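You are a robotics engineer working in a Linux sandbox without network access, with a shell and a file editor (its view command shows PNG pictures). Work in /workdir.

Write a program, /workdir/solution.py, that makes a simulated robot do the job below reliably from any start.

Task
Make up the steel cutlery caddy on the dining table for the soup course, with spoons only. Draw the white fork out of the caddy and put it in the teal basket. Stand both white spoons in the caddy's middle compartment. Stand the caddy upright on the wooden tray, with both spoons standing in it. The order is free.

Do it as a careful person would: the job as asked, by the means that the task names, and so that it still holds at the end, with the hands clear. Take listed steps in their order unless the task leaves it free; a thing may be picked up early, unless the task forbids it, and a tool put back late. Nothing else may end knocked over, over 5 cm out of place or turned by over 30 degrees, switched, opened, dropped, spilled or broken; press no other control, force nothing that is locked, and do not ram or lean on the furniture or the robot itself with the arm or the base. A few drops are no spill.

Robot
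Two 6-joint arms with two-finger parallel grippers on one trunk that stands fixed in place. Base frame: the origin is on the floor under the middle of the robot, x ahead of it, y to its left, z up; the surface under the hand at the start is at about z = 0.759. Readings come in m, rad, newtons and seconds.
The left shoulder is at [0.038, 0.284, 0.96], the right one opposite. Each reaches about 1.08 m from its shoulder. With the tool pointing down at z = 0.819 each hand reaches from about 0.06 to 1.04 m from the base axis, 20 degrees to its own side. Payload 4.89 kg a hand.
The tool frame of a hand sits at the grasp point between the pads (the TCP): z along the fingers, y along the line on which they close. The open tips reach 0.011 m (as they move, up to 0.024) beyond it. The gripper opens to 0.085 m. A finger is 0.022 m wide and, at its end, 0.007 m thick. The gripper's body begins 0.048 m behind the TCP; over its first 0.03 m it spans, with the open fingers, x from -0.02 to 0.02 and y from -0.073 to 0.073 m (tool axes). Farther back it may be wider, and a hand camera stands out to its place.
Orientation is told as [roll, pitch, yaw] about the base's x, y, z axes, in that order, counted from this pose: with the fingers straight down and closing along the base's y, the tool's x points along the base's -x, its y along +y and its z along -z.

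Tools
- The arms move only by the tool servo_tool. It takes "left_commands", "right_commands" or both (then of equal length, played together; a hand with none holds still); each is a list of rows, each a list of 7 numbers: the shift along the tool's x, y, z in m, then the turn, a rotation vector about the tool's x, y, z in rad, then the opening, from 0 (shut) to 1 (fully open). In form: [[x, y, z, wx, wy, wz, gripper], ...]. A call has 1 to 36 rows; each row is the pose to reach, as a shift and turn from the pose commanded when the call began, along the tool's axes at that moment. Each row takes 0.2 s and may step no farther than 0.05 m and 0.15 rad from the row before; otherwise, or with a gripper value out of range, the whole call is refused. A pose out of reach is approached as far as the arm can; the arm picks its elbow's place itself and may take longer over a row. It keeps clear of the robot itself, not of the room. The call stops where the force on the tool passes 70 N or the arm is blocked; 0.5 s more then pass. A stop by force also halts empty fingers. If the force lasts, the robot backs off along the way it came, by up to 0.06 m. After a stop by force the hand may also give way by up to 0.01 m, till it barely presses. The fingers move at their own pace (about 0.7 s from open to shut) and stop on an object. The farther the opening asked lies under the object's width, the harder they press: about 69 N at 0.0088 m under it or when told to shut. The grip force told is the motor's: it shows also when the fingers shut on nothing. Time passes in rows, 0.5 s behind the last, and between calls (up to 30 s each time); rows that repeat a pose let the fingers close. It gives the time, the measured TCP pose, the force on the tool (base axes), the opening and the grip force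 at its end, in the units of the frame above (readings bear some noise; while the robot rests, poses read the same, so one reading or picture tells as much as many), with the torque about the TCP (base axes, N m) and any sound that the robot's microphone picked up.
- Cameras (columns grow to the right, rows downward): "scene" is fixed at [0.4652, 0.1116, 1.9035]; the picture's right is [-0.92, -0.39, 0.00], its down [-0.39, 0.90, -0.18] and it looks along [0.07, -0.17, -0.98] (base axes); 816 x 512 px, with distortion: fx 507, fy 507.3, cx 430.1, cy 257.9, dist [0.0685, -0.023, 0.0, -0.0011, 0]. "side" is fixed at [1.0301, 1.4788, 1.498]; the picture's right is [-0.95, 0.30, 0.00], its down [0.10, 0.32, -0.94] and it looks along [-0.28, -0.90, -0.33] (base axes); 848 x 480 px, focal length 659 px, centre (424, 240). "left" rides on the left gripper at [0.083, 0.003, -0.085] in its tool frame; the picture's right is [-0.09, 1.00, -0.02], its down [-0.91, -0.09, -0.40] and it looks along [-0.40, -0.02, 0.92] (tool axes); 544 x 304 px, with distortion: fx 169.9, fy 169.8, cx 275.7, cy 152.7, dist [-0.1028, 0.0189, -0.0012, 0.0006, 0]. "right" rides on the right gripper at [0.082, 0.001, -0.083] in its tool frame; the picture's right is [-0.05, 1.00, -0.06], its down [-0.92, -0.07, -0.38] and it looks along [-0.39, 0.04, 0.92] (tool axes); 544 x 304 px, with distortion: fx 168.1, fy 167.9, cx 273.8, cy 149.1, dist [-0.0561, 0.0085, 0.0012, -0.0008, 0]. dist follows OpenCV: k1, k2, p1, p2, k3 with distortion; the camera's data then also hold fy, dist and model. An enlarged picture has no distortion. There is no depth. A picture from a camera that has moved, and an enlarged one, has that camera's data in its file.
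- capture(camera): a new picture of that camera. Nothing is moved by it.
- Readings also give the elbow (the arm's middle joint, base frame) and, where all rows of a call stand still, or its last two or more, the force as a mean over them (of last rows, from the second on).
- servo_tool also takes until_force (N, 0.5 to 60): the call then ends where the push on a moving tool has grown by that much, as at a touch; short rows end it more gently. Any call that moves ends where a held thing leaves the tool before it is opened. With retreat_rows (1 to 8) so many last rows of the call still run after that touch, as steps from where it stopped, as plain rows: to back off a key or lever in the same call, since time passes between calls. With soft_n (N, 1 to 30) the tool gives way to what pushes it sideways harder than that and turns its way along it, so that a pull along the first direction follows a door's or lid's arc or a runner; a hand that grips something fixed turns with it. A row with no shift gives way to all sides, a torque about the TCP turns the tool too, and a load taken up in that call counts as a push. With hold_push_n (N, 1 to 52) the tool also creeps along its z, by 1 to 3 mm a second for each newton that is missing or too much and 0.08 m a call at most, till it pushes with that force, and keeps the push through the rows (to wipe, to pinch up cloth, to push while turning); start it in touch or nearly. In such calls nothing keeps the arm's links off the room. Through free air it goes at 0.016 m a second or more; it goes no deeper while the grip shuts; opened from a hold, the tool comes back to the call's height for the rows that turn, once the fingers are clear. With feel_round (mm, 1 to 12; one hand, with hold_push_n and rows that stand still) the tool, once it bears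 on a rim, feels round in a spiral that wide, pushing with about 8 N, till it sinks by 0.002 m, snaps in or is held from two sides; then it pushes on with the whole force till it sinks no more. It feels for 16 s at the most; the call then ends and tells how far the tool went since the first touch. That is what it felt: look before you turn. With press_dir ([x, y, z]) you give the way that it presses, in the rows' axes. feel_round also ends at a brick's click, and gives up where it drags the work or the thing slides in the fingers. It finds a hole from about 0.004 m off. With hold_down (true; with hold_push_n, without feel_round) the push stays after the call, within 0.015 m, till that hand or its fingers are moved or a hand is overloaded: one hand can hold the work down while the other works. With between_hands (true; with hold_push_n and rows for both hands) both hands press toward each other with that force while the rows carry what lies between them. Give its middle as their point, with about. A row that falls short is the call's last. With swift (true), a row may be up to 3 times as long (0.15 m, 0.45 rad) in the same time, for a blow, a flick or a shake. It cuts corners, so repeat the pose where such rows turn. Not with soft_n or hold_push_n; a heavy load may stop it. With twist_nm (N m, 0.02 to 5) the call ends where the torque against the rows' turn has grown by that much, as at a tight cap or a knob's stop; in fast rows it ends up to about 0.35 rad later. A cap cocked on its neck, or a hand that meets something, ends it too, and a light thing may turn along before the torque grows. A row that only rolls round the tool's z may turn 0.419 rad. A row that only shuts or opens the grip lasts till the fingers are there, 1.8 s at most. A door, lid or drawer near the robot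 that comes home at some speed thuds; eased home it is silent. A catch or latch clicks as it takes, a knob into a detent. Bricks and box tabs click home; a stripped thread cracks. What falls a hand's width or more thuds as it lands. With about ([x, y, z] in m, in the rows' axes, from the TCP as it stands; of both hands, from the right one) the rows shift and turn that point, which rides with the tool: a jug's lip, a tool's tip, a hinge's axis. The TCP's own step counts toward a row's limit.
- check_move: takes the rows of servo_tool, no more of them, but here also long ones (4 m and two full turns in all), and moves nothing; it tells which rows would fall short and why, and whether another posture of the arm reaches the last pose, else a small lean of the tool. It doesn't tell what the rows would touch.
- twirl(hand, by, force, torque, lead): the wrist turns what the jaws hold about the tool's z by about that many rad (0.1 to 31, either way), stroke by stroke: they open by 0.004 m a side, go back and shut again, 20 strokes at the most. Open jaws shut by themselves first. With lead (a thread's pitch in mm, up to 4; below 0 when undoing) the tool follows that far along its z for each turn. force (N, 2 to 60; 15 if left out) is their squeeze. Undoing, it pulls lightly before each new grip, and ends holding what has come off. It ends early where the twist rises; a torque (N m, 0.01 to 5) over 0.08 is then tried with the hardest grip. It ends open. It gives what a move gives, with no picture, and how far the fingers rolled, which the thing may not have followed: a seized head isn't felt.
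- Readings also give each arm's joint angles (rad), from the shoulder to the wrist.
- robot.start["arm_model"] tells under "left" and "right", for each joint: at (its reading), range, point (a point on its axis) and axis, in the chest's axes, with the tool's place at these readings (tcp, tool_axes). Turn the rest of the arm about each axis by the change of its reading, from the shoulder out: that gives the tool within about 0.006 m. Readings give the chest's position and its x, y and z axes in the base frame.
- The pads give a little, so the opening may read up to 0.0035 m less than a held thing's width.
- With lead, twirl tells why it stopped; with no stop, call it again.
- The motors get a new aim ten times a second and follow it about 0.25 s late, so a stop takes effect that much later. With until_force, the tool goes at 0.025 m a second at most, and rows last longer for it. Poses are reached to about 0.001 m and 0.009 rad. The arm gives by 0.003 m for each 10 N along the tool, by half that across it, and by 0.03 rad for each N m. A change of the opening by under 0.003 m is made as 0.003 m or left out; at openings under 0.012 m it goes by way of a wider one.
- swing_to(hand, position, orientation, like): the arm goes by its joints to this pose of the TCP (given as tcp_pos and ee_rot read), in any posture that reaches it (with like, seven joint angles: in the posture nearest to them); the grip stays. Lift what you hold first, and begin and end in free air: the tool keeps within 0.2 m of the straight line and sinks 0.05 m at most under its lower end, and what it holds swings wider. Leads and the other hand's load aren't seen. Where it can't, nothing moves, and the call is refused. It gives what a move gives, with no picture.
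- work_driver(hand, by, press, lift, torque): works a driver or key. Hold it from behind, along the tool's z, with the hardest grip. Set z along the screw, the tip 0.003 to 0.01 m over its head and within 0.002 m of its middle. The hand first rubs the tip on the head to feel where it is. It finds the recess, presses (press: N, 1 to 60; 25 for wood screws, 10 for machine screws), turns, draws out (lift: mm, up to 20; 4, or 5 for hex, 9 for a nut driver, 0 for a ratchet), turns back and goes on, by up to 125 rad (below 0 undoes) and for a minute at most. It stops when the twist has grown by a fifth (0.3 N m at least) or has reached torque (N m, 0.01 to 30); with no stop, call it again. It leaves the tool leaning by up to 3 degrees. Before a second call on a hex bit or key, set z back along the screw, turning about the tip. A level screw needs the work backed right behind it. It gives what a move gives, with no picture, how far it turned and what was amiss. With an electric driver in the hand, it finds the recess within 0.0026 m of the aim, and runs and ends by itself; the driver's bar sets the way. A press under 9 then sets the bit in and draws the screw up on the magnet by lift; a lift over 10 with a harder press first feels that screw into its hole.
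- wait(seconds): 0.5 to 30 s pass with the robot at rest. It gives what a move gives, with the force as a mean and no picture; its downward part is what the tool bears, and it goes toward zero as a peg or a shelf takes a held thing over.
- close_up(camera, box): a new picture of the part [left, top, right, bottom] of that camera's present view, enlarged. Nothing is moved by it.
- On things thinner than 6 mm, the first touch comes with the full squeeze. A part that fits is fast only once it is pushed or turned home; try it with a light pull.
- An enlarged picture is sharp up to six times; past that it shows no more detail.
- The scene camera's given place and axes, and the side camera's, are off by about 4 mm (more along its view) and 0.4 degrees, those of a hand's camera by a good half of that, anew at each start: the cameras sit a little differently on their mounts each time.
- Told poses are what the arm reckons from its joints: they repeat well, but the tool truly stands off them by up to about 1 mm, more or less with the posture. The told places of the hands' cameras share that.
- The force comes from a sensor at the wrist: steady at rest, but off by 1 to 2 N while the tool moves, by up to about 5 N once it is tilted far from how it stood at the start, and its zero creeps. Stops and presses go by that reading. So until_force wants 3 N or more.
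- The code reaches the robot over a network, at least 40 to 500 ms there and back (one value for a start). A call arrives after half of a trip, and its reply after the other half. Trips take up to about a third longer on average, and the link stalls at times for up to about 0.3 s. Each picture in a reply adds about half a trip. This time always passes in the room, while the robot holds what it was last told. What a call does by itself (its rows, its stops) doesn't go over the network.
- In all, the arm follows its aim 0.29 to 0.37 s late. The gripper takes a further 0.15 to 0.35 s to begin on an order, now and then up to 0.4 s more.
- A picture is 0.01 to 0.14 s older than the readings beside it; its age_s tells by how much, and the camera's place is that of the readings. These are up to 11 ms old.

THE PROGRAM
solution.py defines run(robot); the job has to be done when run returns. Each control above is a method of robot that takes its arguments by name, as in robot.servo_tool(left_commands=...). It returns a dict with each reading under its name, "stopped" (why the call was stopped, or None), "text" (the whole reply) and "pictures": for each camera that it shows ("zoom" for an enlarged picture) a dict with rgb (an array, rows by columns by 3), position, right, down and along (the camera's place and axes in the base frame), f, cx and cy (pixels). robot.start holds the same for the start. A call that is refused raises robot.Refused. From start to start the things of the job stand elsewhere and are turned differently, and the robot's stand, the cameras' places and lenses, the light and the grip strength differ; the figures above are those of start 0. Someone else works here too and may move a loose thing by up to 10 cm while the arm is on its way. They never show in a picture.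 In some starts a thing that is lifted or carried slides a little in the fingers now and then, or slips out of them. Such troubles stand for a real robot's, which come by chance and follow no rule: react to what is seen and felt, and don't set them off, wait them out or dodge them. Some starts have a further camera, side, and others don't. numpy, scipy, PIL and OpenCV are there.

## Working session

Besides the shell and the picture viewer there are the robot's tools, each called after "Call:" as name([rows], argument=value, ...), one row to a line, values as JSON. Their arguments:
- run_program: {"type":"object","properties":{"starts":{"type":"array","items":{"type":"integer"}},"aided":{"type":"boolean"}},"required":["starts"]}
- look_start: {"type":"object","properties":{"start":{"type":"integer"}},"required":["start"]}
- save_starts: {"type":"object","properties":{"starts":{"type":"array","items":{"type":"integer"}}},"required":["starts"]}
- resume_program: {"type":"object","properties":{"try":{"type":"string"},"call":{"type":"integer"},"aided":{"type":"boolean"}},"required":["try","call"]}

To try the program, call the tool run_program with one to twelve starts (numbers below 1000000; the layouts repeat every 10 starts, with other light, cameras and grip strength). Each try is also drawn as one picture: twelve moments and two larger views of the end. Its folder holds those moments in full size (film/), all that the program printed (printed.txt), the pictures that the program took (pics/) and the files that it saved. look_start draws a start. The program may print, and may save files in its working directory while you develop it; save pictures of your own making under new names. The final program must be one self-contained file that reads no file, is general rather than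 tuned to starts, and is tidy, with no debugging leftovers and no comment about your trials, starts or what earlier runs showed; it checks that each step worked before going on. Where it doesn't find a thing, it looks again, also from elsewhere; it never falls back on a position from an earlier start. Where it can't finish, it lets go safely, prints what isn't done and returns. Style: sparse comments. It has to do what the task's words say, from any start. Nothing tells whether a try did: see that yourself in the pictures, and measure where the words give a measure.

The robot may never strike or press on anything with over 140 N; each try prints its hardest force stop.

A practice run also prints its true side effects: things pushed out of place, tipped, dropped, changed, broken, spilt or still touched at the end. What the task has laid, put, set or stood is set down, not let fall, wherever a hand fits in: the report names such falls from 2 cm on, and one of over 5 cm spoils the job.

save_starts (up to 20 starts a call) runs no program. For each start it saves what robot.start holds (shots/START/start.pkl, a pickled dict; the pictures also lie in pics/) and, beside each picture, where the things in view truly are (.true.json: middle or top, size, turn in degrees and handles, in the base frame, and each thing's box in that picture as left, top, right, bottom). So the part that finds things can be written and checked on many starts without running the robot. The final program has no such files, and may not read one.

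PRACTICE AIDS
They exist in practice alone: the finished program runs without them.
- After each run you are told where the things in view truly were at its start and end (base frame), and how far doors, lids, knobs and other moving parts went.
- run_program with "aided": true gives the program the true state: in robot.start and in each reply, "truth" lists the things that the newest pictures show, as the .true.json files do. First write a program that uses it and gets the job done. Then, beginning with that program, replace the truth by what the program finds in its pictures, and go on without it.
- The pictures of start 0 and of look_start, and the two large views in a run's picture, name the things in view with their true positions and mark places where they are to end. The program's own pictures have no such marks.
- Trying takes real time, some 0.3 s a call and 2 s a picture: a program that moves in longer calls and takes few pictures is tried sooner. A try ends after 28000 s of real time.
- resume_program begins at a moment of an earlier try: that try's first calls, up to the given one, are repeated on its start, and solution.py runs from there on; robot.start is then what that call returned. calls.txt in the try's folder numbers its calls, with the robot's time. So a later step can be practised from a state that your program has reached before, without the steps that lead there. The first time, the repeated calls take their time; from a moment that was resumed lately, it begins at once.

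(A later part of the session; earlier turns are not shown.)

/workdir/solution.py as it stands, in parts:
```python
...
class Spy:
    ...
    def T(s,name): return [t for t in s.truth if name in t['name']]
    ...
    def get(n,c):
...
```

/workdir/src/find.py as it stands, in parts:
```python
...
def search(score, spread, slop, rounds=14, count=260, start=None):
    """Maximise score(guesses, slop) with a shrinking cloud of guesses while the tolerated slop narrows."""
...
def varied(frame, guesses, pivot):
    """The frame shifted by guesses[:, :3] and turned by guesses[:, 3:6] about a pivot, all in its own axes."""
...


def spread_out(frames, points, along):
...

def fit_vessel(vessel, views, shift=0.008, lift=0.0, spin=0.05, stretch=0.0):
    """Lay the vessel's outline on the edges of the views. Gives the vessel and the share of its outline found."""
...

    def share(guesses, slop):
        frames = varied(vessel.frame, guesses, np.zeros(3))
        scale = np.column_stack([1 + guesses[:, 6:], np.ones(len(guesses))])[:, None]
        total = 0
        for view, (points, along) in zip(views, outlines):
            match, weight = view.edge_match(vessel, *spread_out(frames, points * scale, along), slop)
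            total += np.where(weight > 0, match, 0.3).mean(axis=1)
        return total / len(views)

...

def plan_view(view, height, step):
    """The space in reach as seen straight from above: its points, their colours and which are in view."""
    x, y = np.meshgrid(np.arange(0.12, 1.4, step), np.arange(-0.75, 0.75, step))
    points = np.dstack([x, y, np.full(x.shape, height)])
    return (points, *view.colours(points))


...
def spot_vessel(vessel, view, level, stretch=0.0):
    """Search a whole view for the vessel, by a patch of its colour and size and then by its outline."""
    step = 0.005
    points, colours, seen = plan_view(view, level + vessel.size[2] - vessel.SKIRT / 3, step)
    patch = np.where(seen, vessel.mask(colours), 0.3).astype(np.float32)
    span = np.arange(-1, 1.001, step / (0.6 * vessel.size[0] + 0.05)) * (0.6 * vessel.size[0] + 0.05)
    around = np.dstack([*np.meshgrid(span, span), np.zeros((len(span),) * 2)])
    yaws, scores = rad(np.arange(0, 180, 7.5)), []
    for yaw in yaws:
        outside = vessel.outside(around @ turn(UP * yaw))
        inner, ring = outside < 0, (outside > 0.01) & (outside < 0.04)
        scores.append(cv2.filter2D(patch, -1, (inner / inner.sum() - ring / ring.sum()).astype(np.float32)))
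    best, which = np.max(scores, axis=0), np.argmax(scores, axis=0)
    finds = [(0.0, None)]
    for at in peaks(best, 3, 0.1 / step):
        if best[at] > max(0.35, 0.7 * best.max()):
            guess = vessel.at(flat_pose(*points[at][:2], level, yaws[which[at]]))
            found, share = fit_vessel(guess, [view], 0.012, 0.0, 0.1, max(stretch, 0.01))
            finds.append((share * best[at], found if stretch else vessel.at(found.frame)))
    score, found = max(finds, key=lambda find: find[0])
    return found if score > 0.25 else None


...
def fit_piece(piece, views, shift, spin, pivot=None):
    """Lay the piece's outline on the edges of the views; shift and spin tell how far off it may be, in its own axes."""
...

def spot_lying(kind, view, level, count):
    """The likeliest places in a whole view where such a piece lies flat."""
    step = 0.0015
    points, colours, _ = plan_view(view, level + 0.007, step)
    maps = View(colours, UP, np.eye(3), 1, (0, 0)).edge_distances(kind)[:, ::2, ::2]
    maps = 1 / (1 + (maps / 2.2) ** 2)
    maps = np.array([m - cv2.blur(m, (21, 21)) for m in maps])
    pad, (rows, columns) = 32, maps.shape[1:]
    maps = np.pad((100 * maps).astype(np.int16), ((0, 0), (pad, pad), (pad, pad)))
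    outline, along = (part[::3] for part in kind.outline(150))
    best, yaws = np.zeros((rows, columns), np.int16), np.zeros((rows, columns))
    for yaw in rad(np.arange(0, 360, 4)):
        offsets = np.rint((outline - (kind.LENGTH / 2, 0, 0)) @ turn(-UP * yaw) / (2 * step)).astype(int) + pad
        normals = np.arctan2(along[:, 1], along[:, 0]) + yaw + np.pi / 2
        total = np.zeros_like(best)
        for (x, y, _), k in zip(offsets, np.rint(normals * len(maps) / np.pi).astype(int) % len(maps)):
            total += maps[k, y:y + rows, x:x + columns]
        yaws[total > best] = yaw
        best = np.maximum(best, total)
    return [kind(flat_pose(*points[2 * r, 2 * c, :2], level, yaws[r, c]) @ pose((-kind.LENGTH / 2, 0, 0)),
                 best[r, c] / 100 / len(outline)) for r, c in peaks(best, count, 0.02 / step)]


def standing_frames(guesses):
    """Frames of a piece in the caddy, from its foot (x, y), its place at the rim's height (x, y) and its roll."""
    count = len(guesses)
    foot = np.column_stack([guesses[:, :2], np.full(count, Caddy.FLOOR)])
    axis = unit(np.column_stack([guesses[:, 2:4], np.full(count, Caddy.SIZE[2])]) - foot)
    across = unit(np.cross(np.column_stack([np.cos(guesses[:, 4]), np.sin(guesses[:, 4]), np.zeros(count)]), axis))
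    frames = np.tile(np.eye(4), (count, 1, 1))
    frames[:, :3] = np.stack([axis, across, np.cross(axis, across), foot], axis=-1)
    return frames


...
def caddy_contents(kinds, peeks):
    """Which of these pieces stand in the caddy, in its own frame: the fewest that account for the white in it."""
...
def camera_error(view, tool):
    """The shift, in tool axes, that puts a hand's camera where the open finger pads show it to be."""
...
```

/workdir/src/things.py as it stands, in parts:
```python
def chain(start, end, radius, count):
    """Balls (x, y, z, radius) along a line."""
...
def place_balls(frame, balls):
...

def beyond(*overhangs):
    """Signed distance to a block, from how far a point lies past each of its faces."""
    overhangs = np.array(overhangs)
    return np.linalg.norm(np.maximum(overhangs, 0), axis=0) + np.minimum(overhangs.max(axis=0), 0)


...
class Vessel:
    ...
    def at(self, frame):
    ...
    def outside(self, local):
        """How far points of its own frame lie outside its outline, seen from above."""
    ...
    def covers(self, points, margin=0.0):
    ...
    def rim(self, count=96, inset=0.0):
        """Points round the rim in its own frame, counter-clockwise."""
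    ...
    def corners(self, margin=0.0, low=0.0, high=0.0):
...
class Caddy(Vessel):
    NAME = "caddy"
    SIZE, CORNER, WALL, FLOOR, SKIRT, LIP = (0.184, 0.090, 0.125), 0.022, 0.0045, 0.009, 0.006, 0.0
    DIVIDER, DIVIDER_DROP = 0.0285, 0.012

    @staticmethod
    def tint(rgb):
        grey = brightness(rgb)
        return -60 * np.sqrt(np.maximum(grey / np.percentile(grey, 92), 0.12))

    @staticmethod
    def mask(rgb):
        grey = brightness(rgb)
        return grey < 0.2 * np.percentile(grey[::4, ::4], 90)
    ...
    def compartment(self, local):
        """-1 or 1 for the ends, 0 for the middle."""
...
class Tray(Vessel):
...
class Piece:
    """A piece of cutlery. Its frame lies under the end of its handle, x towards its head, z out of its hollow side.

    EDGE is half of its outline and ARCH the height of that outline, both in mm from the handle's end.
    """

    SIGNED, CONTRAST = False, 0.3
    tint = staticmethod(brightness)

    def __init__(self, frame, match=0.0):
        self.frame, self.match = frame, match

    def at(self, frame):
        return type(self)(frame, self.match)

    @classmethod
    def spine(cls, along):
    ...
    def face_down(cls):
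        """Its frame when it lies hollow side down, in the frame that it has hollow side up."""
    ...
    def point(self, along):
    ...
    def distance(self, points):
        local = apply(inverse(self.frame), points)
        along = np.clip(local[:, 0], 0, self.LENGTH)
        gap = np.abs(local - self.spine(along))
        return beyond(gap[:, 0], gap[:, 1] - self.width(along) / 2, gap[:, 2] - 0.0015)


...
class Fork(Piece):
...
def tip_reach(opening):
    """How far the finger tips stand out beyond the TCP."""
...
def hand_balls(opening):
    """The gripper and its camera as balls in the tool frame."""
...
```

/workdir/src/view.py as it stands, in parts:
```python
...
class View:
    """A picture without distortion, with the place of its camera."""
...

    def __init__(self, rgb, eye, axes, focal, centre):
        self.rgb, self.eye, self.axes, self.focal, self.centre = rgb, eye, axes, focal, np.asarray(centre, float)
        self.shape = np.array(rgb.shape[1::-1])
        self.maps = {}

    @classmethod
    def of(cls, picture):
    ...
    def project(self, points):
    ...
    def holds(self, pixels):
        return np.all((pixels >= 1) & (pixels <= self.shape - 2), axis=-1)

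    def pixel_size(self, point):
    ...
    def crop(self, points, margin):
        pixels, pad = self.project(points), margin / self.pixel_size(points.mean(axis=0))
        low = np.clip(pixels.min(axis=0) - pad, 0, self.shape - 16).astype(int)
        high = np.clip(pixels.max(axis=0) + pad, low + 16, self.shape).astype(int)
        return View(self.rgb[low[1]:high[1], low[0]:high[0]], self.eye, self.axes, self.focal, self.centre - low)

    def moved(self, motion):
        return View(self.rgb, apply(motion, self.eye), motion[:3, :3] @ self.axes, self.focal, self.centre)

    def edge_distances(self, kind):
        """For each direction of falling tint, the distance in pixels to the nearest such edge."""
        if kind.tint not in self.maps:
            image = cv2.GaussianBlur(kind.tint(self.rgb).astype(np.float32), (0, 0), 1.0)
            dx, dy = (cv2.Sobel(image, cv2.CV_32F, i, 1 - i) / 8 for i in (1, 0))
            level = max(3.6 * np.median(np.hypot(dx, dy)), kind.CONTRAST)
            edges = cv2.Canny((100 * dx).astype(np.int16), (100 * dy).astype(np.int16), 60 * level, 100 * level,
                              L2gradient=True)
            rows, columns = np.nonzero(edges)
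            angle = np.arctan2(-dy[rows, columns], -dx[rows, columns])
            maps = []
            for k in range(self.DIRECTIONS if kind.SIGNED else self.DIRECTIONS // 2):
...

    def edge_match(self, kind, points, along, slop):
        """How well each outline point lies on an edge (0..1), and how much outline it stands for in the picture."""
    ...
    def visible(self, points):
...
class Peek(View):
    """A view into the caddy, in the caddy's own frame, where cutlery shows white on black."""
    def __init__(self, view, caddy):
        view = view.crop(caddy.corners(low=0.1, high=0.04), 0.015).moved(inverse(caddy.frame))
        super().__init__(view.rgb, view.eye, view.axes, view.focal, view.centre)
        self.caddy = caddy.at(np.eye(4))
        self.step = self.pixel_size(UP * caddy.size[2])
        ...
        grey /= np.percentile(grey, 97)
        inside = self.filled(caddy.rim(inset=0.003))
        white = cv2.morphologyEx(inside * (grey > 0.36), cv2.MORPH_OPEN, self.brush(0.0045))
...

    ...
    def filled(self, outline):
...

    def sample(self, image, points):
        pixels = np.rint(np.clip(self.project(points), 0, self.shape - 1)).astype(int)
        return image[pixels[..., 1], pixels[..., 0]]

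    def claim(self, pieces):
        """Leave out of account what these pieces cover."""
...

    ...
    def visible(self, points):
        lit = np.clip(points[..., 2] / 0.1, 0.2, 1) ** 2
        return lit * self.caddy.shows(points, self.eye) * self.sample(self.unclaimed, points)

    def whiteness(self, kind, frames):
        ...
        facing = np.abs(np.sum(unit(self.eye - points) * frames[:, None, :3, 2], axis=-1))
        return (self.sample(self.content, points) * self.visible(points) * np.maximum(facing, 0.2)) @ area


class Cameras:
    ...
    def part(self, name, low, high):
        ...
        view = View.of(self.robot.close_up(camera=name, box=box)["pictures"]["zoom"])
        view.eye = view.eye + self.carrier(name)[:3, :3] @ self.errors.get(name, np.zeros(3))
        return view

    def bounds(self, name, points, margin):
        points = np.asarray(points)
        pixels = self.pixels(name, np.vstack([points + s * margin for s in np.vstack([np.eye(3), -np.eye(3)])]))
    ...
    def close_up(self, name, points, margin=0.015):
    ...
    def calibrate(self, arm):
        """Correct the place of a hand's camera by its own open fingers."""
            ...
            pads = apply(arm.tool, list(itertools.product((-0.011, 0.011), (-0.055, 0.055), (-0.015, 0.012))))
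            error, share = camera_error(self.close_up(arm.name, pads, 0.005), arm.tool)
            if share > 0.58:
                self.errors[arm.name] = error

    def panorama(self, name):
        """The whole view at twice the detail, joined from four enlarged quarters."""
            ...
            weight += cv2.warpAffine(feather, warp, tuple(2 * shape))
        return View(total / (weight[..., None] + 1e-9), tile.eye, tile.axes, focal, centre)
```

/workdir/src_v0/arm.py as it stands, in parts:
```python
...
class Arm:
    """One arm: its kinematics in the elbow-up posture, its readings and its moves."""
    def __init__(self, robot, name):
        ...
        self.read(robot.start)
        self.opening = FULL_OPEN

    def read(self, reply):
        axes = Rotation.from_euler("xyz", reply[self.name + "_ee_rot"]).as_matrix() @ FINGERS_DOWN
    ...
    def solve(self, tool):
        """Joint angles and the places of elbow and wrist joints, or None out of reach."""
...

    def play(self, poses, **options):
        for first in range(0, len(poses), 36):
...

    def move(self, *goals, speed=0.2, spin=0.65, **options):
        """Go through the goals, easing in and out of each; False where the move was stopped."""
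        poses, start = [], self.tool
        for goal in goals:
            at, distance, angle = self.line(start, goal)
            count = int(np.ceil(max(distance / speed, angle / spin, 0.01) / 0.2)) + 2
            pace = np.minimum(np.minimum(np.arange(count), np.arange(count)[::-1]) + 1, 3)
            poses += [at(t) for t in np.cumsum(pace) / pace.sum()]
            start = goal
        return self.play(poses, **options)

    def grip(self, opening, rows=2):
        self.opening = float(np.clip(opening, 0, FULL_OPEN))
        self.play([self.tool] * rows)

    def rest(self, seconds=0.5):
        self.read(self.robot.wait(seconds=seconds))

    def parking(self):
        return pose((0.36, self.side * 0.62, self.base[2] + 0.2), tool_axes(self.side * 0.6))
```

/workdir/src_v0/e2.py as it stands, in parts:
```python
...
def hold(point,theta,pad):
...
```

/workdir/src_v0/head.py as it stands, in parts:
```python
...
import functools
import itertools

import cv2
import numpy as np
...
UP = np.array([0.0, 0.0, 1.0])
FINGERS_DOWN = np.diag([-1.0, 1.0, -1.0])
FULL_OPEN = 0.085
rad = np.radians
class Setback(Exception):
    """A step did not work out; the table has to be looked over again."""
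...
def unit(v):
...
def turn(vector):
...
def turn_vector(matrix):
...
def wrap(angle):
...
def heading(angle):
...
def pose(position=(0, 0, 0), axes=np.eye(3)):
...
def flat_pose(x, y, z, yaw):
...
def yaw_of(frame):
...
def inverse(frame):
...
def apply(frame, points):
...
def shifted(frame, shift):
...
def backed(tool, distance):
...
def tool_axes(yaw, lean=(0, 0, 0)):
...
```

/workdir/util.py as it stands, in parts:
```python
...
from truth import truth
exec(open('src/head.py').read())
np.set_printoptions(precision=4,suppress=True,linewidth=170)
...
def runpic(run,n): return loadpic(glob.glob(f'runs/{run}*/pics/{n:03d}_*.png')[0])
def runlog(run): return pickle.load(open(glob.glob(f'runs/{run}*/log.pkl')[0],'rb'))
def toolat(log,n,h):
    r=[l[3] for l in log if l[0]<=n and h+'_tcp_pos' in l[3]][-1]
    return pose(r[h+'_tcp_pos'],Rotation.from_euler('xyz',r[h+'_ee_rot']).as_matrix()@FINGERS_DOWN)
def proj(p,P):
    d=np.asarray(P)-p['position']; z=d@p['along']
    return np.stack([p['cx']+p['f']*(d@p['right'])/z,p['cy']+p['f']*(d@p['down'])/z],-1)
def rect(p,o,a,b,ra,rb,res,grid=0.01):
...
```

```bash
cd /workdir && python3 - <<'E'
a=open('src/arm.py').read()
i=a.index('    def move(self')
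j=a.index('    def grip(self')
a=a[:i]+'''    def move(self, *goals, speed=0.2, spin=0.65, **options):
        """Go through the goals, easing in and out; False where the move was stopped or fell short."""
        legs = [self.line(start, goal) for start, goal in zip((self.tool, *goals), goals)]
        times = np.cumsum([0] + [max(distance / speed, angle / spin, 0.001) for _, distance, angle in legs])
        rows = np.arange(int(np.ceil(times[-1] / 0.2)) + 2)
        pace = np.minimum(np.minimum(rows, rows[::-1]) + 1, 3)
        marks = np.interp(np.cumsum(pace) / pace.sum() * times[-1], times, np.arange(len(times))) - 1e-9
        unhindered = self.play([legs[int(mark)][0](mark % 1) for mark in marks], **options)
        return unhindered and self.short_of(goals[-1]) < 0.008

    def feel(self, *goals, force=4.0, speed=0.025):
        return self.move(*goals, speed=speed, spin=0.2, until_force=force)

    def short_of(self, goal):
        return np.linalg.norm(goal[:3, 3] - self.tool[:3, 3])

    def can_follow(self, poses):
        """Whether the robot's own check finds this way in reach and clear of its body."""
        picks = np.linspace(0, len(poses) - 1, min(len(poses), 36)).round().astype(int)
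        try:
            reply = self.robot.check_move(**self.commands(self.tool, [poses[i] for i in picks]))
        except self.robot.Refused:
            return False
        return "would fall short" not in reply["text"]

    def balls(self, tool, opening):
        """The hand and the links next to it."""
        solved = self.solve(tool)
        joints = solved[1] if solved else []
        links = [chain(a, b, 0.058, count) for a, b, count in zip(joints, joints[1:], (9, 3, 3))]
        return np.vstack([place_balls(tool, hand_balls(round(opening, 3))), *links])

    def holds(self):
        return self.width > self.opening + 0.0012

'''+a[j:]
i=a.index('    def play(self')
j=a.index('    def move(self')
a=a[:i]+'''    def commands(self, start, poses):
        steps = inverse(start) @ np.array(poses)
        rows = [[*step[:3, 3], *turn_vector(step[:3, :3]), self.opening / FULL_OPEN] for step in steps]
        return {self.name + "_commands": np.array(rows).tolist()}

    def play(self, poses, **options):
        for first in range(0, len(poses), 36):
            start = poses[first - 1] if first else self.tool
            self.read(self.robot.servo_tool(**self.commands(start, poses[first:first + 36]), **options))
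            if self.stopped:
                return False
        return True

'''+a[j:]
a=a.replace('''    def grip(self, opening, rows=2):
        self.opening = float(np.clip(opening, 0, FULL_OPEN))
        self.play([self.tool] * rows)''','''    def grip(self, opening):
        self.opening = float(np.clip(opening, 0, FULL_OPEN))
        self.play([self.tool] * 4)''')
a=a.replace('''        self.opening = FULL_OPEN

''','''        self.opening, self.load = FULL_OPEN, None

''')
open('src/arm.py','w').write(a)

v=open('src/view.py').read()
v=v.replace('''    def __init__(self, rgb, eye, axes, focal, centre):
''','''    def __init__(self, rgb, eye, axes, focal, centre, clear=None):
''').replace('''        self.maps = {}
''','''        self.clear = np.ones(rgb.shape[:2], np.uint8) if clear is None else clear
        self.maps = {}
''')
v=v.replace('''        return np.all((pixels >= 1) & (pixels <= self.shape - 2), axis=-1)
''','''        return np.all((pixels >= 1) & (pixels <= self.shape - 2), axis=-1) & (self.sample(self.clear, pixels) > 0)

    def sample(self, image, pixels):
        pixels = np.rint(np.clip(pixels, 0, self.shape - 1)).astype(int)
        return image[pixels[..., 1], pixels[..., 0]]

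    def cover(self, balls):
        """Mark what these balls hide."""
        depths = (balls[:, :3] - self.eye) @ self.axes[:, 2]
        for (x, y), depth, radius in zip(self.project(balls[:, :3]), depths, balls[:, 3]):
            if depth > 2 * radius + 0.01:
                cv2.circle(self.clear, (int(x), int(y)), int((radius + 0.001) * self.focal / depth), 0, -1)
''')
v=v.replace('''        return View(self.rgb[low[1]:high[1], low[0]:high[0]], self.eye, self.axes, self.focal, self.centre - low)
''','''        box = np.s_[low[1]:high[1], low[0]:high[0]]
        return View(self.rgb[box], self.eye, self.axes, self.focal, self.centre - low, self.clear[box])
''')
v=v.replace("motion[:3, :3] @ self.axes, self.focal, self.centre)","motion[:3, :3] @ self.axes, self.focal, self.centre, self.clear)")
v=v.replace("view.focal, view.centre)\n        self.caddy","view.focal, view.centre, view.clear)\n        self.caddy")
v=v.replace('''    def sample(self, image, points):
        pixels = np.rint(np.clip(self.project(points), 0, self.shape - 1)).astype(int)
        return image[pixels[..., 1], pixels[..., 0]]

    def claim''','''    def claim''')
v=v.replace("self.sample(self.unclaimed, points)","self.sample(self.unclaimed, self.project(points))")
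v=v.replace("        return (self.sample(self.content, points) * self.visible(points) * np.maximum(facing, 0.2)) @ area","        return (self.sample(self.content, self.project(points)) * self.visible(points) * np.maximum(facing, 0.2)) @ area")
v=v.replace("inside = self.filled(caddy.rim(inset=0.003))","inside = self.filled(caddy.rim(inset=0.003)) * self.clear")
v=v.replace('''np.zeros(3))
        return view
''','''np.zeros(3))
        for arm in self.arms.values():
            view.cover(arm.balls(arm.tool, arm.width))
        return view
''')
v=v.replace('''            error, share = camera_error(self.close_up(arm.name, pads, 0.005), arm.tool)
''','''            view = self.close_up(arm.name, pads, 0.005)
            view.clear[:] = 1
            error, share = camera_error(view, arm.tool)
            DBG("calibrate", arm.name, error, share)
''')
v=v.replace('''        return View(total / (weight[..., None] + 1e-9), tile.eye, tile.axes, focal, centre)''','''        return View(total / (weight[..., None] + 1e-9), tile.eye, tile.axes, focal, centre, np.uint8(weight > 0))''')
open('src/view.py','w').write(v)

f=open('src/find.py').read()
i=f.index('    def share(guesses, slop):\n        frames = varied(vessel')
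j=f.index('def plan_view')
f=f[:i]+'''    def shares(guesses, slop):
        frames = varied(vessel.frame, guesses, np.zeros(3))
        scale = np.column_stack([1 + guesses[:, 6:], np.ones(len(guesses))])[:, None]
        found = seen = 0
        for view, (points, along) in zip(views, outlines):
            match, weight = view.edge_match(vessel, *spread_out(frames, points * scale, along), slop)
            found, seen = found + (match * (weight > 0)).mean(axis=1), seen + (weight > 0).mean(axis=1)
        return found / len(views), seen / len(views)

    def score(guesses, slop):
        found, seen = shares(guesses, slop)
        return found - 0.4 * seen - 0.002 * np.sum((guesses / (spread + 1e-9)) ** 2, axis=1)

    best = search(score, spread, shift)[None]
    found, seen = shares(best, 0.001)
    fitted = type(vessel)(varied(vessel.frame, best, np.zeros(3))[0], vessel.size * (*1 + best[0, 6:], 1))
    return fitted, found[0] / max(seen[0], 0.4)


'''+f[j:]
f=f.replace('''    x, y = np.meshgrid(np.arange(0.12, 1.4, step), np.arange(-0.75, 0.75, step))
''','''    x, y = np.meshgrid(np.arange(0.12, 1.4, step), np.arange(-0.75, 0.75, step))
''')
i=f.index('def spot_lying')
j=f.index('def standing_frames')
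s=f[i:j].replace("points, colours, _ = plan_view","points, colours, seen = plan_view").replace("maps = 1 / (1 + (maps / 2.2) ** 2)","maps = seen[::2, ::2] / (1 + (maps / 2.2) ** 2)").replace("View(colours, UP, np.eye(3), 1, (0, 0))","View(colours, UP, np.eye(3), 1, (0, 0), np.uint8(seen))")
s+='''def fit_lying(kind, bed, view, shift=0.006, spin=0.07):
    """The best fit of such a piece lying about this flat frame, on either face."""
    fits = [fit_piece(kind(bed @ face), [view], (shift, shift, 0.0005), (0.04, 0.01, spin), kind.LENGTH / 2)
            for face in (np.eye(4), kind.face_down())]
    return fits[1] if fits[1].match > fits[0].match + 0.02 else fits[0]


'''
f=f[:i]+s+f[j:]
open('src/find.py','w').write(f)
v=open('src/view.py').read()
v=v.replace("level = max(3.6 * np.median(np.hypot(dx, dy)), kind.CONTRAST)","level = max(3.6 * np.median(np.append(np.hypot(dx, dy)[self.clear > 0], 0)), kind.CONTRAST)")
open('src/view.py','w').write(v)
h=open('src/head.py').read().replace("import itertools\n","import itertools\nfrom collections import Counter, namedtuple\n")
open('src/head.py','w').write(h)
t=open('src/things.py').read()
t=t.replace('''def beyond(''','''def lowest(balls):
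    return np.min(balls[:, 2] - balls[:, 3])


def gap(thing, balls):
    return np.min(thing.distance(balls[:, :3]) - balls[:, 3])


def beyond(''',1)
t=t.replace("        gap = np.abs(local - self.spine(along))\n        return beyond(gap[:, 0], gap[:, 1] - self.width(along) / 2, gap[:, 2] - 0.0015)","        off = np.abs(local - self.spine(along))\n        return beyond(off[:, 0], off[:, 1] - self.width(along) / 2, off[:, 2] - 0.0015)")
open('src/things.py','w').write(t)
E
cat > src/plan.py <<'E'


# ---------------------------------------------------------------- grasps, places and ways

Grasp = namedtuple("Grasp", "tool width opening cost")
Spot = namedtuple("Spot", "frame cost")
SQUEEZE, RELEASE = 0.007, 0.004
OVER_ALL, OVER_RIMS = 0.19, 0.15
CFG = dict(elev=73, foot=0.4, wall=None, forks=0.137, forkd=0.0065)


def piece_grasps(piece, lying):
    """Pinches by the edges, in the piece's frame, with the hand's camera on the handle's side."""
    if isinstance(piece, Spoon):
        places = {0.130: 0.0, 0.088: 0.9} if lying else {0.131: 0.0, 0.137: 0.4}
    else:
        places = {0.130: 0.1, 0.088: 0.0, 0.055: 0.0, 0.025: 0.0} if lying else {CFG["forks"]: 0.0, 0.144: 0.6, 0.152: 1.2}
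    grasps = []
    for along, face, tilt, depth in itertools.product(places, (np.eye(4), piece.face_down()),
                                                      rad(np.arange(-14, 50 if lying else 92, 7)),
                                                      (0.0,) if lying else (CFG["forkd"], 0.004)):
        width = round(float(piece.width(along)), 4)
        axes = turn((0, tilt, 0)) @ FINGERS_DOWN
        tool = pose(apply(face, piece.spine(along)) - axes @ (-0.006 * np.sin(tilt), 0, tip_reach(width)), axes)
        if lying:
            depth = (lowest(place_balls(tool, hand_balls(width))) - 0.001) / np.cos(tilt)
        tool = inverse(face) @ backed(tool, -depth)
        cost = places[along] + 150 * max(0.0055 - depth, 0)
        if depth > 0.0018:
            grasps += [Grasp(tool, width, width + 0.016, cost), Grasp(tool, width, width + 0.008, cost + 0.4)]
    return grasps


def caddy_grasps(caddy):
    """Pinches on a long wall or a divider, in the caddy's frame."""
    wall, top = (caddy.size[1] - caddy.WALL) / 2, caddy.size[2]
    places = [((x, side * wall, top - 0.008), 0, 0.004) for side in (1, -1) for x in (0, 0.047, -0.047)]
    places += [((side * caddy.DIVIDER, y, top - 0.013), 90, 0.003) for side in (1, -1) for y in (0, 0.014, -0.014)]
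    return [Grasp(pose(place, tool_axes(rad(yaw + flip)) @ turn((0, lean, 0))), width, 0.018,
                  20 * np.hypot(*place[:2]) + 15 * abs(np.dot(place, heading(rad(yaw)))) + yaw / 200 + abs(lean))
            for place, yaw, width in places for flip in (0, 180) for lean in rad([0, 15, -15, 30, -30])]


def caddy_spots(caddy, spoon, arms):
    """Frames of a spoon with its handle on the middle compartment's floor and its bowl against a side."""
    walls, balls, spots = caddy.at(np.eye(4)), spoon.balls(), []
    for yaw, aside, face in itertools.product((0, 90, 180, 270), (-0.016, 0.0, 0.016), (np.eye(4), spoon.face_down())):
        lean = turn((-aside * (1 - CFG["foot"]) / spoon.HEAD, 0, 0)) @ turn((0, -rad(CFG["elev"]), 0))
        frame = flat_pose(0, 0, 0, rad(yaw)) @ pose((-0.016, aside * CFG["foot"], 0), lean) @ face
        frame[2, 3] += caddy.FLOOR - lowest(place_balls(frame, balls))
        while gap(walls, place_balls(frame, balls)) > 0.0012:
            frame = shifted(frame, 0.0005 * heading(rad(yaw)))
        spots.append(Spot(frame, 0.5 * (aside == 0) + (0 if CFG["wall"] is None else 2 * (yaw % 180 != CFG["wall"]))))
    return spots


def basket_spots(basket, fork, arms):
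    """Frames of a fork along the basket with one end on its floor; the flatter, the better."""
    balls, spots = fork.balls(), []
    slopes = rad([sign * degrees for sign in (1, -1) for degrees in (*range(11, 22), 24, 27, 30)])
    for yaw, slope, x, face in itertools.product((0, np.pi), slopes, (-0.007, 0.007), (np.eye(4), fork.face_down())):
        frame = flat_pose(x, 0, 0, yaw) @ pose(axes=turn((0, -slope, 0))) @ pose((-fork.LENGTH / 2, 0, 0)) @ face
        frame[2, 3] += basket.FLOOR - lowest(place_balls(frame, balls))
        spots.append(Spot(frame, 130 * (apply(frame, fork.spine(fork.LENGTH / 2))[2] - basket.FLOOR)))
    return spots


def tray_spots(tray, caddy, arms):
    """Frames of the caddy well inside the tray's rim; the nearer its middle, the better."""
    spots = []
    towards = [unit(apply(inverse(tray.frame), arm.base) * (1, 1, 0)) for arm in arms]
    for shift in [np.zeros(3)] + [step * way for step in (0.03, 0.055, 0.075, 0.1, 0.13) for way in towards]:
        for yaw in rad(np.arange(0, 360, 30)):
            frame = flat_pose(*shift[:2], tray.FLOOR, yaw)
            room = -tray.outside(apply(frame, caddy.rim(24))).max() - tray.WALL
            if room > 0.018:
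                spots.append(Spot(frame, 5 * np.linalg.norm(shift) + 0.015 / room))
    return spots


def approach(tool, distance):
    """The pose from which the fingers come down at a thing without moving across their pads."""
    return shifted(tool, distance * unit(UP - tool[2, 1] * tool[:3, 1]))


class Space:
    """The table and the things on it that an arm has to keep clear of."""

    def __init__(self, level, things):
        self.level, self.things = level, things

    def gaps(self, balls):
        return np.array([gap(thing, balls) for thing in self.things])

    def tightness(self, balls):
        gaps = self.gaps(balls)
        return np.sum(0.002 / (0.002 + gaps)) if gaps.min() > 0 else np.inf

    def effort(self, arm, tool, opening):
        """How awkward it is for the hand to come down at this pose; infinite where it can't."""
        lean = np.arccos(np.clip(-tool[2, 2], -1, 1))
        if lean > rad(72) or arm.slack(tool) < 0:
            return np.inf
        balls = arm.balls(tool, opening)
        tightness = self.tightness(balls)
        if np.isinf(tightness) or lowest(balls) < self.level - 0.003:
            return np.inf
        slack = min(arm.slack(tool), arm.slack(shifted(tool, 0.08 * UP)))
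        above = np.vstack([balls + (*approach(tool, step)[:3, 3] - tool[:3, 3], 0) for step in (0.01, 0.02, 0.035)])
        if slack < 0 or self.gaps(above).min() < 0:
            return np.inf
        return tightness + 0.5 * np.exp(-slack / 0.15) + 0.35 * lean ** 4

    def raised(self, tool, opening, load, height):
        """The pose lifted until the hand and its load are that high over the table."""
        low = lowest(place_balls(tool, hand_balls(round(opening, 3))))
        if load is not None:
            low = min(low, lowest(place_balls(tool @ load.frame, load.balls())))
        return shifted(tool, UP * max(self.level + height - low, 0))

    def passable(self, arm, tool, opening, load):
        if arm.slack(tool) < -0.02 or self.gaps(arm.balls(tool, opening)).min() < 0.01:
            return False
        return load is None or self.gaps(place_balls(tool @ load.frame, load.balls())).min() > load.BERTH

    def ways(self, arm, start, goal, opening, load=None):
        """Clear ways from above the start to above the goal; loads go low, and spoons round the basket if they can."""
        line, distance, angle = arm.line(start, goal)
        steps = np.linspace(0, 1, 2 + int(max(distance / 0.04, angle / 0.25)))
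        aside = unit(np.cross(goal[:3, 3] - start[:3, 3], UP)) * min(distance, 0.3)
        heights = (OVER_ALL, OVER_RIMS) if load is None else load.CARRIED_AT
        shunned = [thing for thing in self.things if isinstance(thing, Basket) and isinstance(load, Spoon)]
        last_resorts = []
        for height, bulge in itertools.product(heights, (0, 0.2, -0.2, 0.4, -0.4, 0.7, -0.7)):
            way = [self.raised(shifted(line(t), aside * bulge * np.sin(np.pi * t)), opening, load, height) for t in steps]
            if all(self.passable(arm, tool, opening, load) for tool in way[:0:-1]):
                risky = any(thing.covers(tool[:3, 3], 0.02) for thing in shunned for tool in way[2:-2])
                if risky or (load is not None and abs(bulge) > 0.5):
                    last_resorts.append(way)
                else:
                    yield way
        yield from last_resorts
E
python3 - <<'E'
t=open('/workdir/src/things.py').read()
t=t.replace("    DIVIDER, DIVIDER_DROP = 0.0285, 0.012\n","    DIVIDER, DIVIDER_DROP = 0.0285, 0.012\n    CARRIED_AT, BERTH = (0.07, 0.09, 0.145), 0.025\n")
t=t.replace("    SIGNED, CONTRAST = False, 0.3\n","    SIGNED, CONTRAST = False, 0.3\n    CARRIED_AT, BERTH = (0.18, 0.195, 0.145), 0.008\n")
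open('/workdir/src/things.py','w').write(t)
E
cat > src/job.py <<'E'


# ---------------------------------------------------------------- the job

class Job:
    GOALS = {Fork: (Basket, basket_spots), Spoon: (Caddy, caddy_spots), Caddy: (Tray, tray_spots)}
    TRIES = {Fork: 5, Spoon: 8, Caddy: 5}
    UNDONE = {Fork: "the fork is not in the basket", Spoon: "the two spoons do not stand in the middle compartment",
              Caddy: "the caddy does not stand on the tray"}

    def __init__(self, robot):
        self.robot = robot
        self.arms = [Arm(robot, "left"), Arm(robot, "right")]
        self.cameras = Cameras(robot, self.arms)
        self.level, self.measured = TABLE_HEIGHT, False
        self.vessels, self.peeks, self.overview = {}, [], None
        self.contents, self.lying, self.fork_in_basket = [], [], False
        self.origin = None

    # ---- what is where

    def standing(self):
        return [piece.at(self.vessels[Caddy].frame @ piece.frame) for piece in self.contents]

    def space(self, without=None):
        """The obstacles, less the one that is to be taken or is held."""
        things = [*self.vessels.values(), *self.lying]
        if isinstance(without, Caddy):
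            return Space(self.level, [thing for thing in things if not isinstance(thing, Caddy)])
        things += self.standing()
        return Space(self.level, [thing for thing in things if not same_piece(thing, without)])

    def undone(self):
        caddy, tray = self.vessels.get(Caddy), self.vessels.get(Tray)
        done = {Fork: self.fork_in_basket, Spoon: sum(map(in_place, self.contents)) == 2,
                Caddy: caddy and tray and tray.covers(apply(caddy.frame, caddy.rim()), -tray.WALL / 2).all()}
        return [kind for kind in done if not done[kind]]

    # ---- getting about

    def follow(self, arm, way):
        speed, spin = (0.1, 0.35) if isinstance(arm.load, Caddy) else (0.2, 0.65)
        risen = arm.short_of(way[0]) < 0.003 or arm.move(way[0], speed=speed / 2)
        if not (risen and arm.move(*way[1:], speed=speed, spin=spin)):
            self.check_hold(arm)
            raise Setback(f"the {arm.name} arm did not get through: {arm.stopped or 'out of reach'}")

    def travel(self, arm, goal):
        """Go to the goal, or above it where it lies low; False where no way leads there."""
        for way in itertools.islice(self.space(arm.load).ways(arm, arm.tool, goal, arm.opening, arm.load), 4):
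            if arm.can_follow(way):
                self.follow(arm, way)
                return True
        return False

    def rise(self, arm):
        height = OVER_ALL if arm.load is None else arm.load.CARRIED_AT[0]
        top = self.space().raised(arm.tool, arm.opening, arm.load, height)
        if arm.short_of(top) > 0.003:
            clear = approach(arm.tool, min(arm.short_of(top), 0.04))
            arm.move(clear, speed=0.04)
            arm.move(self.space().raised(clear, arm.opening, arm.load, height), speed=0.1)

    def park(self, arm):
        if arm.short_of(arm.parking()) > 0.02 and not self.travel(arm, arm.parking()):
            upright = pose(arm.base + 0.55 * unit((arm.tool[:3, 3] - arm.base) * (1, 1, 0)) + 0.15 * UP, FINGERS_DOWN)
            if not (self.travel(arm, upright) and self.travel(arm, arm.parking())):
                raise Setback(f"the {arm.name} arm finds no way back")

    def make_room(self, arm):
        for other in self.arms:
            if other is not arm:
                self.park(other)

    def look(self, eye, target):
        """Bring a hand's camera to this place, or as near as one gets, aimed at the target. Gives its name."""
        aim = turn((0, -rad(10), 0)) @ UP
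        for pull in (0, 0.04, 0.08, 0.12, 0.18, 0.25, 0.35):
            options = []
            for arm, yaw in itertools.product(self.arms, rad(np.arange(0, 360, 15))):
                out = (eye - arm.base) * (1, 1, 0)
                place = eye + pull * unit(out) * np.sign(0.55 - np.linalg.norm(out))
                axes = tool_axes(yaw)
                hinge = np.cross(axes @ aim, unit(target - place))
                axes = turn(unit(hinge) * np.arcsin(np.linalg.norm(hinge))) @ axes
                tool = pose(place - axes @ self.cameras.mounts[arm.name][:3, 3], axes)
                if arm.slack(tool) > 0.05:
                    _, distance, angle = arm.line(arm.tool, tool)
                    options.append((5 * distance + angle + 3 * np.exp(-arm.slack(tool) / 0.15), arm, tool))
            for _, arm, tool in sorted(options, key=lambda option: option[0])[:8:2]:
                self.make_room(arm)
                self.rise(arm)
                arm.opening = FULL_OPEN
                if self.travel(arm, tool):
                    self.cameras.calibrate(arm)
                    return arm.name
        raise Setback("no hand gets there to have a look")

    # ---- looking

    def overviews(self):
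        """Wide views of the table: the scene camera's, then a hand's from over one part of it after another."""
        yield self.overview
        for x, y in ((0.5, 0.2), (0.85, 0.2), (0.85, -0.25), (0.5, -0.25)):
            target = np.array([x, y, self.level])
            yield self.cameras.panorama(self.look(target * (0.85, 1, 1) + 0.45 * UP, target))

    def locate(self, kind):
        known = self.vessels.get(kind)
        for view in self.overviews():
            found = spot_vessel(known or kind(None), view, self.level, 0.04 if kind is Tray and not known else 0.0)
            if found:
                return found
        raise Setback(f"the {kind.NAME} is not to be seen standing on the table")

    def survey(self):
        for arm in self.arms:
            self.cameras.calibrate(arm)
            self.park(arm)
        self.overview = self.cameras.panorama("scene")
        self.contents, self.lying = [], []
        for kind in (Tray, Basket, Caddy):
            self.vessels[kind] = self.locate(kind)
        self.look_into_caddy()
        DBG_survey(self)

    def look_into_caddy(self):
        rough = self.vessels[Caddy]
        lift = Tray.FLOOR * self.vessels[Tray].covers(rough.frame[:3, 3])
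        from_above = self.cameras.close_up("scene", rough.corners(0, 0.1, 0.04))
        rough, above_share = fit_vessel(rough.at(shifted(rough.frame, lift * UP)), [from_above])
        views, caddy = [], rough
        for x, y in ((0.04, 0.09), (-0.04, -0.09)):
            camera = self.look(apply(caddy.frame, (x, y, 0.345)), apply(caddy.frame, caddy.size * UP))
            views.append(self.cameras.close_up(camera, caddy.corners(0, 0.11, 0.03), 0.01))
            caddy = fit_vessel(caddy, views, 0.008, 0.008, 0.03)[0]
        if not self.measured:
            scale = np.mean(fit_vessel(caddy, views, 0.004, 0.006, 0.02, 0.02)[0].size[:2] / Caddy.SIZE[:2])
            caddy.size = np.array(Caddy.SIZE) * (scale if abs(scale - 1) > 0.015 else 1)
        caddy, share = fit_vessel(caddy, views, 0.003, 0.004, 0.02)
        DBG("caddy share", share, above_share)
        if share < 0.65:
            raise Setback("the caddy is not standing where it was just seen")
        if not self.measured:
            self.register(caddy.frame[:3, 3] - rough.frame[:3, 3], above_share > 0.65)
        self.vessels[Caddy] = caddy
        fits = [(view, *fit_vessel(caddy, [view], 0.006, 0.002, 0.02)) for view in views]
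        self.peeks = [Peek(view, fit) for view, fit, share in (*fits, (from_above, rough, above_share)) if share > 0.6]
        self.contents = caddy_contents([Spoon, Spoon] + [Fork] * (not self.fork_in_basket), self.peeks)

    def register(self, shift, by_scene_camera):
        """Correct the table's height and the scene camera's place by where the hand has seen the caddy."""
        self.level, self.measured = self.level + shift[2], True
        self.vessels = {kind: vessel.at(shifted(vessel.frame, shift)) for kind, vessel in self.vessels.items()}
        if by_scene_camera and np.linalg.norm(shift) < 0.035:
            self.cameras.errors["scene"] = shift
            self.overview = self.overview.moved(pose(shift))

    def look_into_basket(self):
        basket = self.vessels[Basket]
        camera = self.look(apply(basket.frame, 0.33 * UP), basket.frame[:3, 3])
        view = self.cameras.close_up(camera, basket.corners(high=-0.05), 0.01)
        forks = [fit_lying(Fork, guess.frame, view) for guess in spot_lying(Fork, view, self.level + basket.FLOOR, 5)
                 if basket.covers(guess.point(Fork.LENGTH / 2))]
        DBG("in basket", [round(f.match, 2) for f in forks])
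        self.fork_in_basket = any(fork.match > 0.6 for fork in forks)

    def bed(self, piece):
        """The flat frame on the table or the tray on which a piece is lying."""
        on_tray = self.vessels[Tray].covers(piece.point(piece.LENGTH / 2))
        return flat_pose(*piece.frame[:2, 3], self.level + Tray.FLOOR * on_tray, yaw_of(piece.frame))

    def loose(self, kind):
        """The pieces of this kind that lie about, each seen from close by."""
        for view in self.overviews():
            guesses = [fit_lying(kind, self.bed(guess), view) for guess in spot_lying(kind, view, self.level, 8)
                       if not self.vessels[Basket].covers(guess.point(kind.LENGTH / 2))]
            self.lying = []
            for guess in sorted(guesses, key=lambda piece: -piece.match):
                if guess.match > 0.6 and not any(same_piece(guess, other) for other in self.lying):
                    self.lying.append(guess)
            DBG("guesses", [(g.point(0.08)[:2].round(2).tolist(), round(g.match, 2)) for g in self.lying])
            guesses, self.lying = self.lying[:3], [piece for piece in self.lying if piece.match > 0.72]
            for guess in guesses:
                bed = self.bed(guess)
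                camera = self.look(apply(bed, (0.08, 0, 0.31)), apply(bed, (0.08, 0, 0)))
                piece = fit_lying(kind, bed, self.cameras.close_up(camera, guess.points(), 0.025))
                DBG_piece("examined", piece)
                if piece.match > 0.62:
                    yield piece

    def track(self, arm, kind):
        """See where the vessel stands now. Gives how far that is from where it was taken to be."""
        known = self.vessels[kind]
        cameras = ("scene", arm.name) if kind is Tray else (arm.name, "scene")
        for camera in cameras:
            view = self.cameras.close_up(camera, known.corners(low=known.size[2] - known.SKIRT))
            found, share = fit_vessel(known, [view], 0.005, 0.0005, 0.025)
            DBG_vessel("track %s %.2f" % (camera, share), found)
            if share > 0.62:
                break
        else:
            views = (self.cameras.close_up(camera, known.corners(), 0.14) for camera in cameras)
            found = next(filter(None, (spot_vessel(known, view, known.frame[2, 3]) for view in views)), None)
            if found is None:
                raise Setback(f"the {kind.NAME} is no longer where it was")
            if found.frame[:3, 0] @ known.frame[:3, 0] < 0:
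                found.frame = found.frame @ flat_pose(0, 0, 0, np.pi)
            DBG_vessel("refound", found)
        self.vessels[kind] = found
        return found.strayed(known)

    def recheck(self, arm, thing, lying):
        """The thing as the hand's camera shows it on the way down to it."""
        if lying:
            view = self.cameras.close_up(arm.name, thing.points())
            found = fit_piece(thing, [view], (0.004, 0.004, 0.0003), (0.02, 0.005, 0.05))
        else:
            before = self.vessels[Caddy]
            if self.track(arm, Caddy) > 0.008:
                raise Setback("the caddy has been moved")
            caddy = self.vessels[Caddy]
            if isinstance(thing, Caddy):
                return caddy
            local = thing.at(inverse(before.frame) @ thing.frame)
            peeks = [*self.peeks, Peek(self.cameras.close_up(arm.name, caddy.corners(0, 0.11, 0.04), 0.005), caddy)]
            for peek in peeks:
                peek.claim([other for other in self.contents if not same_piece(other, local)])
            found = fit_piece(local, peeks, (0.001, 0.002, 0.002), (0.05, 0.02, 0.02))
            found.frame = caddy.frame @ found.frame
        DBG_piece("recheck", found)
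        if found.match < 0.45:
            raise Setback(f"the {thing.NAME} has been moved")
        return found

    def check_hold(self, arm):
        if arm.load is not None and not arm.holds():
            name, arm.load = arm.load.NAME, None
            raise Setback(f"the {name} has slipped out of the fingers")

    def inspect(self, arm):
        """See how the load sits in the fingers now."""
        self.check_hold(arm)
        held = arm.load.at(arm.tool @ arm.load.frame)
        if isinstance(held, Piece):
            pivot = apply(inverse(arm.load.frame), 0.017 * UP)[0]
            view = self.cameras.close_up(arm.name, held.points(), 0.02)
            found = fit_piece(held, [view], (0.002, 0.0007, 0.001), (0.02, 0.06, 0.03), pivot)
            if found.match < 0.6:
                view = self.cameras.close_up(arm.name, held.points(), 0.05)
                found = fit_piece(held, [view], (0.007, 0.001, 0.003), (0.1, 0.3, 0.1), pivot)
            DBG_piece("in hand", found)
            if found.match > 0.45:
                arm.load = found.at(inverse(arm.tool) @ found.frame)

    # ---- moving things

    def placings(self, thing, holds):
        """For holds (arm, grasp, cost): the ways to put the thing where it belongs, from the easiest on."""
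        kind, spots_in = self.GOALS[type(thing)]
        vessel, space = self.vessels[kind], self.space(thing)
        others = Space(self.level, [other for other in space.things if other is not vessel])
        options, balls = [], thing.balls()
        for spot in spots_in(vessel, thing, self.arms):
            frame = vessel.frame @ spot.frame
            cost = spot.cost + others.tightness(np.vstack([place_balls(shifted(frame, up * UP), balls)
                                                           for up in (0, 0.015, 0.03, 0.05, 0.08)]))
            for arm, grasp, hold_cost in holds if np.isfinite(cost) else ():
                effort = space.effort(arm, frame @ grasp.tool, grasp.width + RELEASE)
                if np.isfinite(effort):
                    spin = arm.line(thing.frame @ grasp.tool, frame @ grasp.tool)[2]
                    options.append((cost + hold_cost + effort + 0.1 * spin, arm, grasp, spot))
        return sorted(options, key=lambda option: option[0])

    def plan(self, thing, lying):
        """An arm and a grasp with which the thing can be both taken and put in its place, and the way there."""
        around, space = self.space(), self.space(thing)
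        grasps = caddy_grasps(thing) if isinstance(thing, Caddy) else piece_grasps(thing, lying)
        reach = around if isinstance(thing, Caddy) else space
        holds = [(arm, grasp, grasp.cost + max(reach.effort(arm, thing.frame @ grasp.tool, opening) for opening in
                                               (grasp.opening, grasp.width + RELEASE)))
                 for arm in self.arms for grasp in grasps]
        holds = sorted((hold for hold in holds if np.isfinite(hold[2])), key=lambda hold: hold[2])
        vessel, failed = self.vessels[self.GOALS[type(thing)][0]], Counter()
        DBG("holds", len(holds))
        for first in range(0, len(holds), 16):
            for cost, arm, grasp, spot in self.placings(thing, holds[first:first + 16]):
                key = arm.name, grasp.tool.tobytes()
                if failed[key] >= 4:
                    continue
                take, put = thing.frame @ grasp.tool, vessel.frame @ spot.frame @ grasp.tool
                there = next(around.ways(arm, arm.tool, approach(take, 0.045), grasp.opening), None)
                onward = there and next(space.ways(arm, take, put, grasp.width, thing.at(inverse(grasp.tool))), None)
                if onward:
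                    self.make_room(arm)
                    if arm.can_follow([*there[::3], there[-1], take, *onward[::3], onward[-1], put]):
                        DBG_plan(cost, arm, grasp, spot, take, put)
                        return arm, grasp, there
                    there = arm.can_follow([*there, take])
                failed[key] += 1 if there else 4
        return None

    def take(self, arm, thing, grasp, way, lying):
        arm.opening = grasp.opening
        self.follow(arm, way)
        for distance in (0.045, 0.0):
            thing = self.recheck(arm, thing, lying)
            goal = thing.frame @ grasp.tool
            above = approach(goal, max(min(arm.short_of(goal) - 0.015, 0.06), distance))
            if not arm.feel(above, approach(goal, distance)):
                if arm.short_of(goal) > 0.005:
                    raise Setback(f"the fingers met something on their way to the {thing.NAME}")
                arm.move(approach(arm.tool, tip_reach(grasp.width) - tip_reach(grasp.opening) + 0.001))
        arm.grip(grasp.width - SQUEEZE)
        DBG("gripped", arm.width, arm.squeeze, grasp.width)
        if not arm.holds() or arm.width > grasp.width + 0.005:
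            arm.grip(grasp.opening)
            raise Setback(f"the fingers did not close on the {thing.NAME} as they should")
        arm.load, self.origin = thing.at(inverse(arm.tool) @ thing.frame), thing.frame
        self.lying = [other for other in self.lying if not same_piece(other, thing)]
        self.contents = [local for local, other in zip(self.contents, self.standing()) if not same_piece(other, thing)]
        self.rise(arm)

    def deliver(self, arm):
        kind = self.GOALS[type(arm.load)][0]
        for _ in range(5):
            self.inspect(arm)
            held = arm.load.at(arm.tool @ arm.load.frame)
            grasp = Grasp(inverse(arm.load.frame), arm.width, arm.width, 0.0)
            for cost, _, _, spot in self.placings(held, [(arm, grasp, 0.0)])[:12]:
                if self.travel(arm, self.vessels[kind].frame @ spot.frame @ grasp.tool):
                    DBG_plan(cost, arm, grasp, spot, arm.tool, self.vessels[kind].frame @ spot.frame @ grasp.tool)
                    break
            else:
                raise Setback(f"the {held.NAME} can't be brought to the {kind.NAME} as it is held")
            if self.lower(arm, kind, spot):
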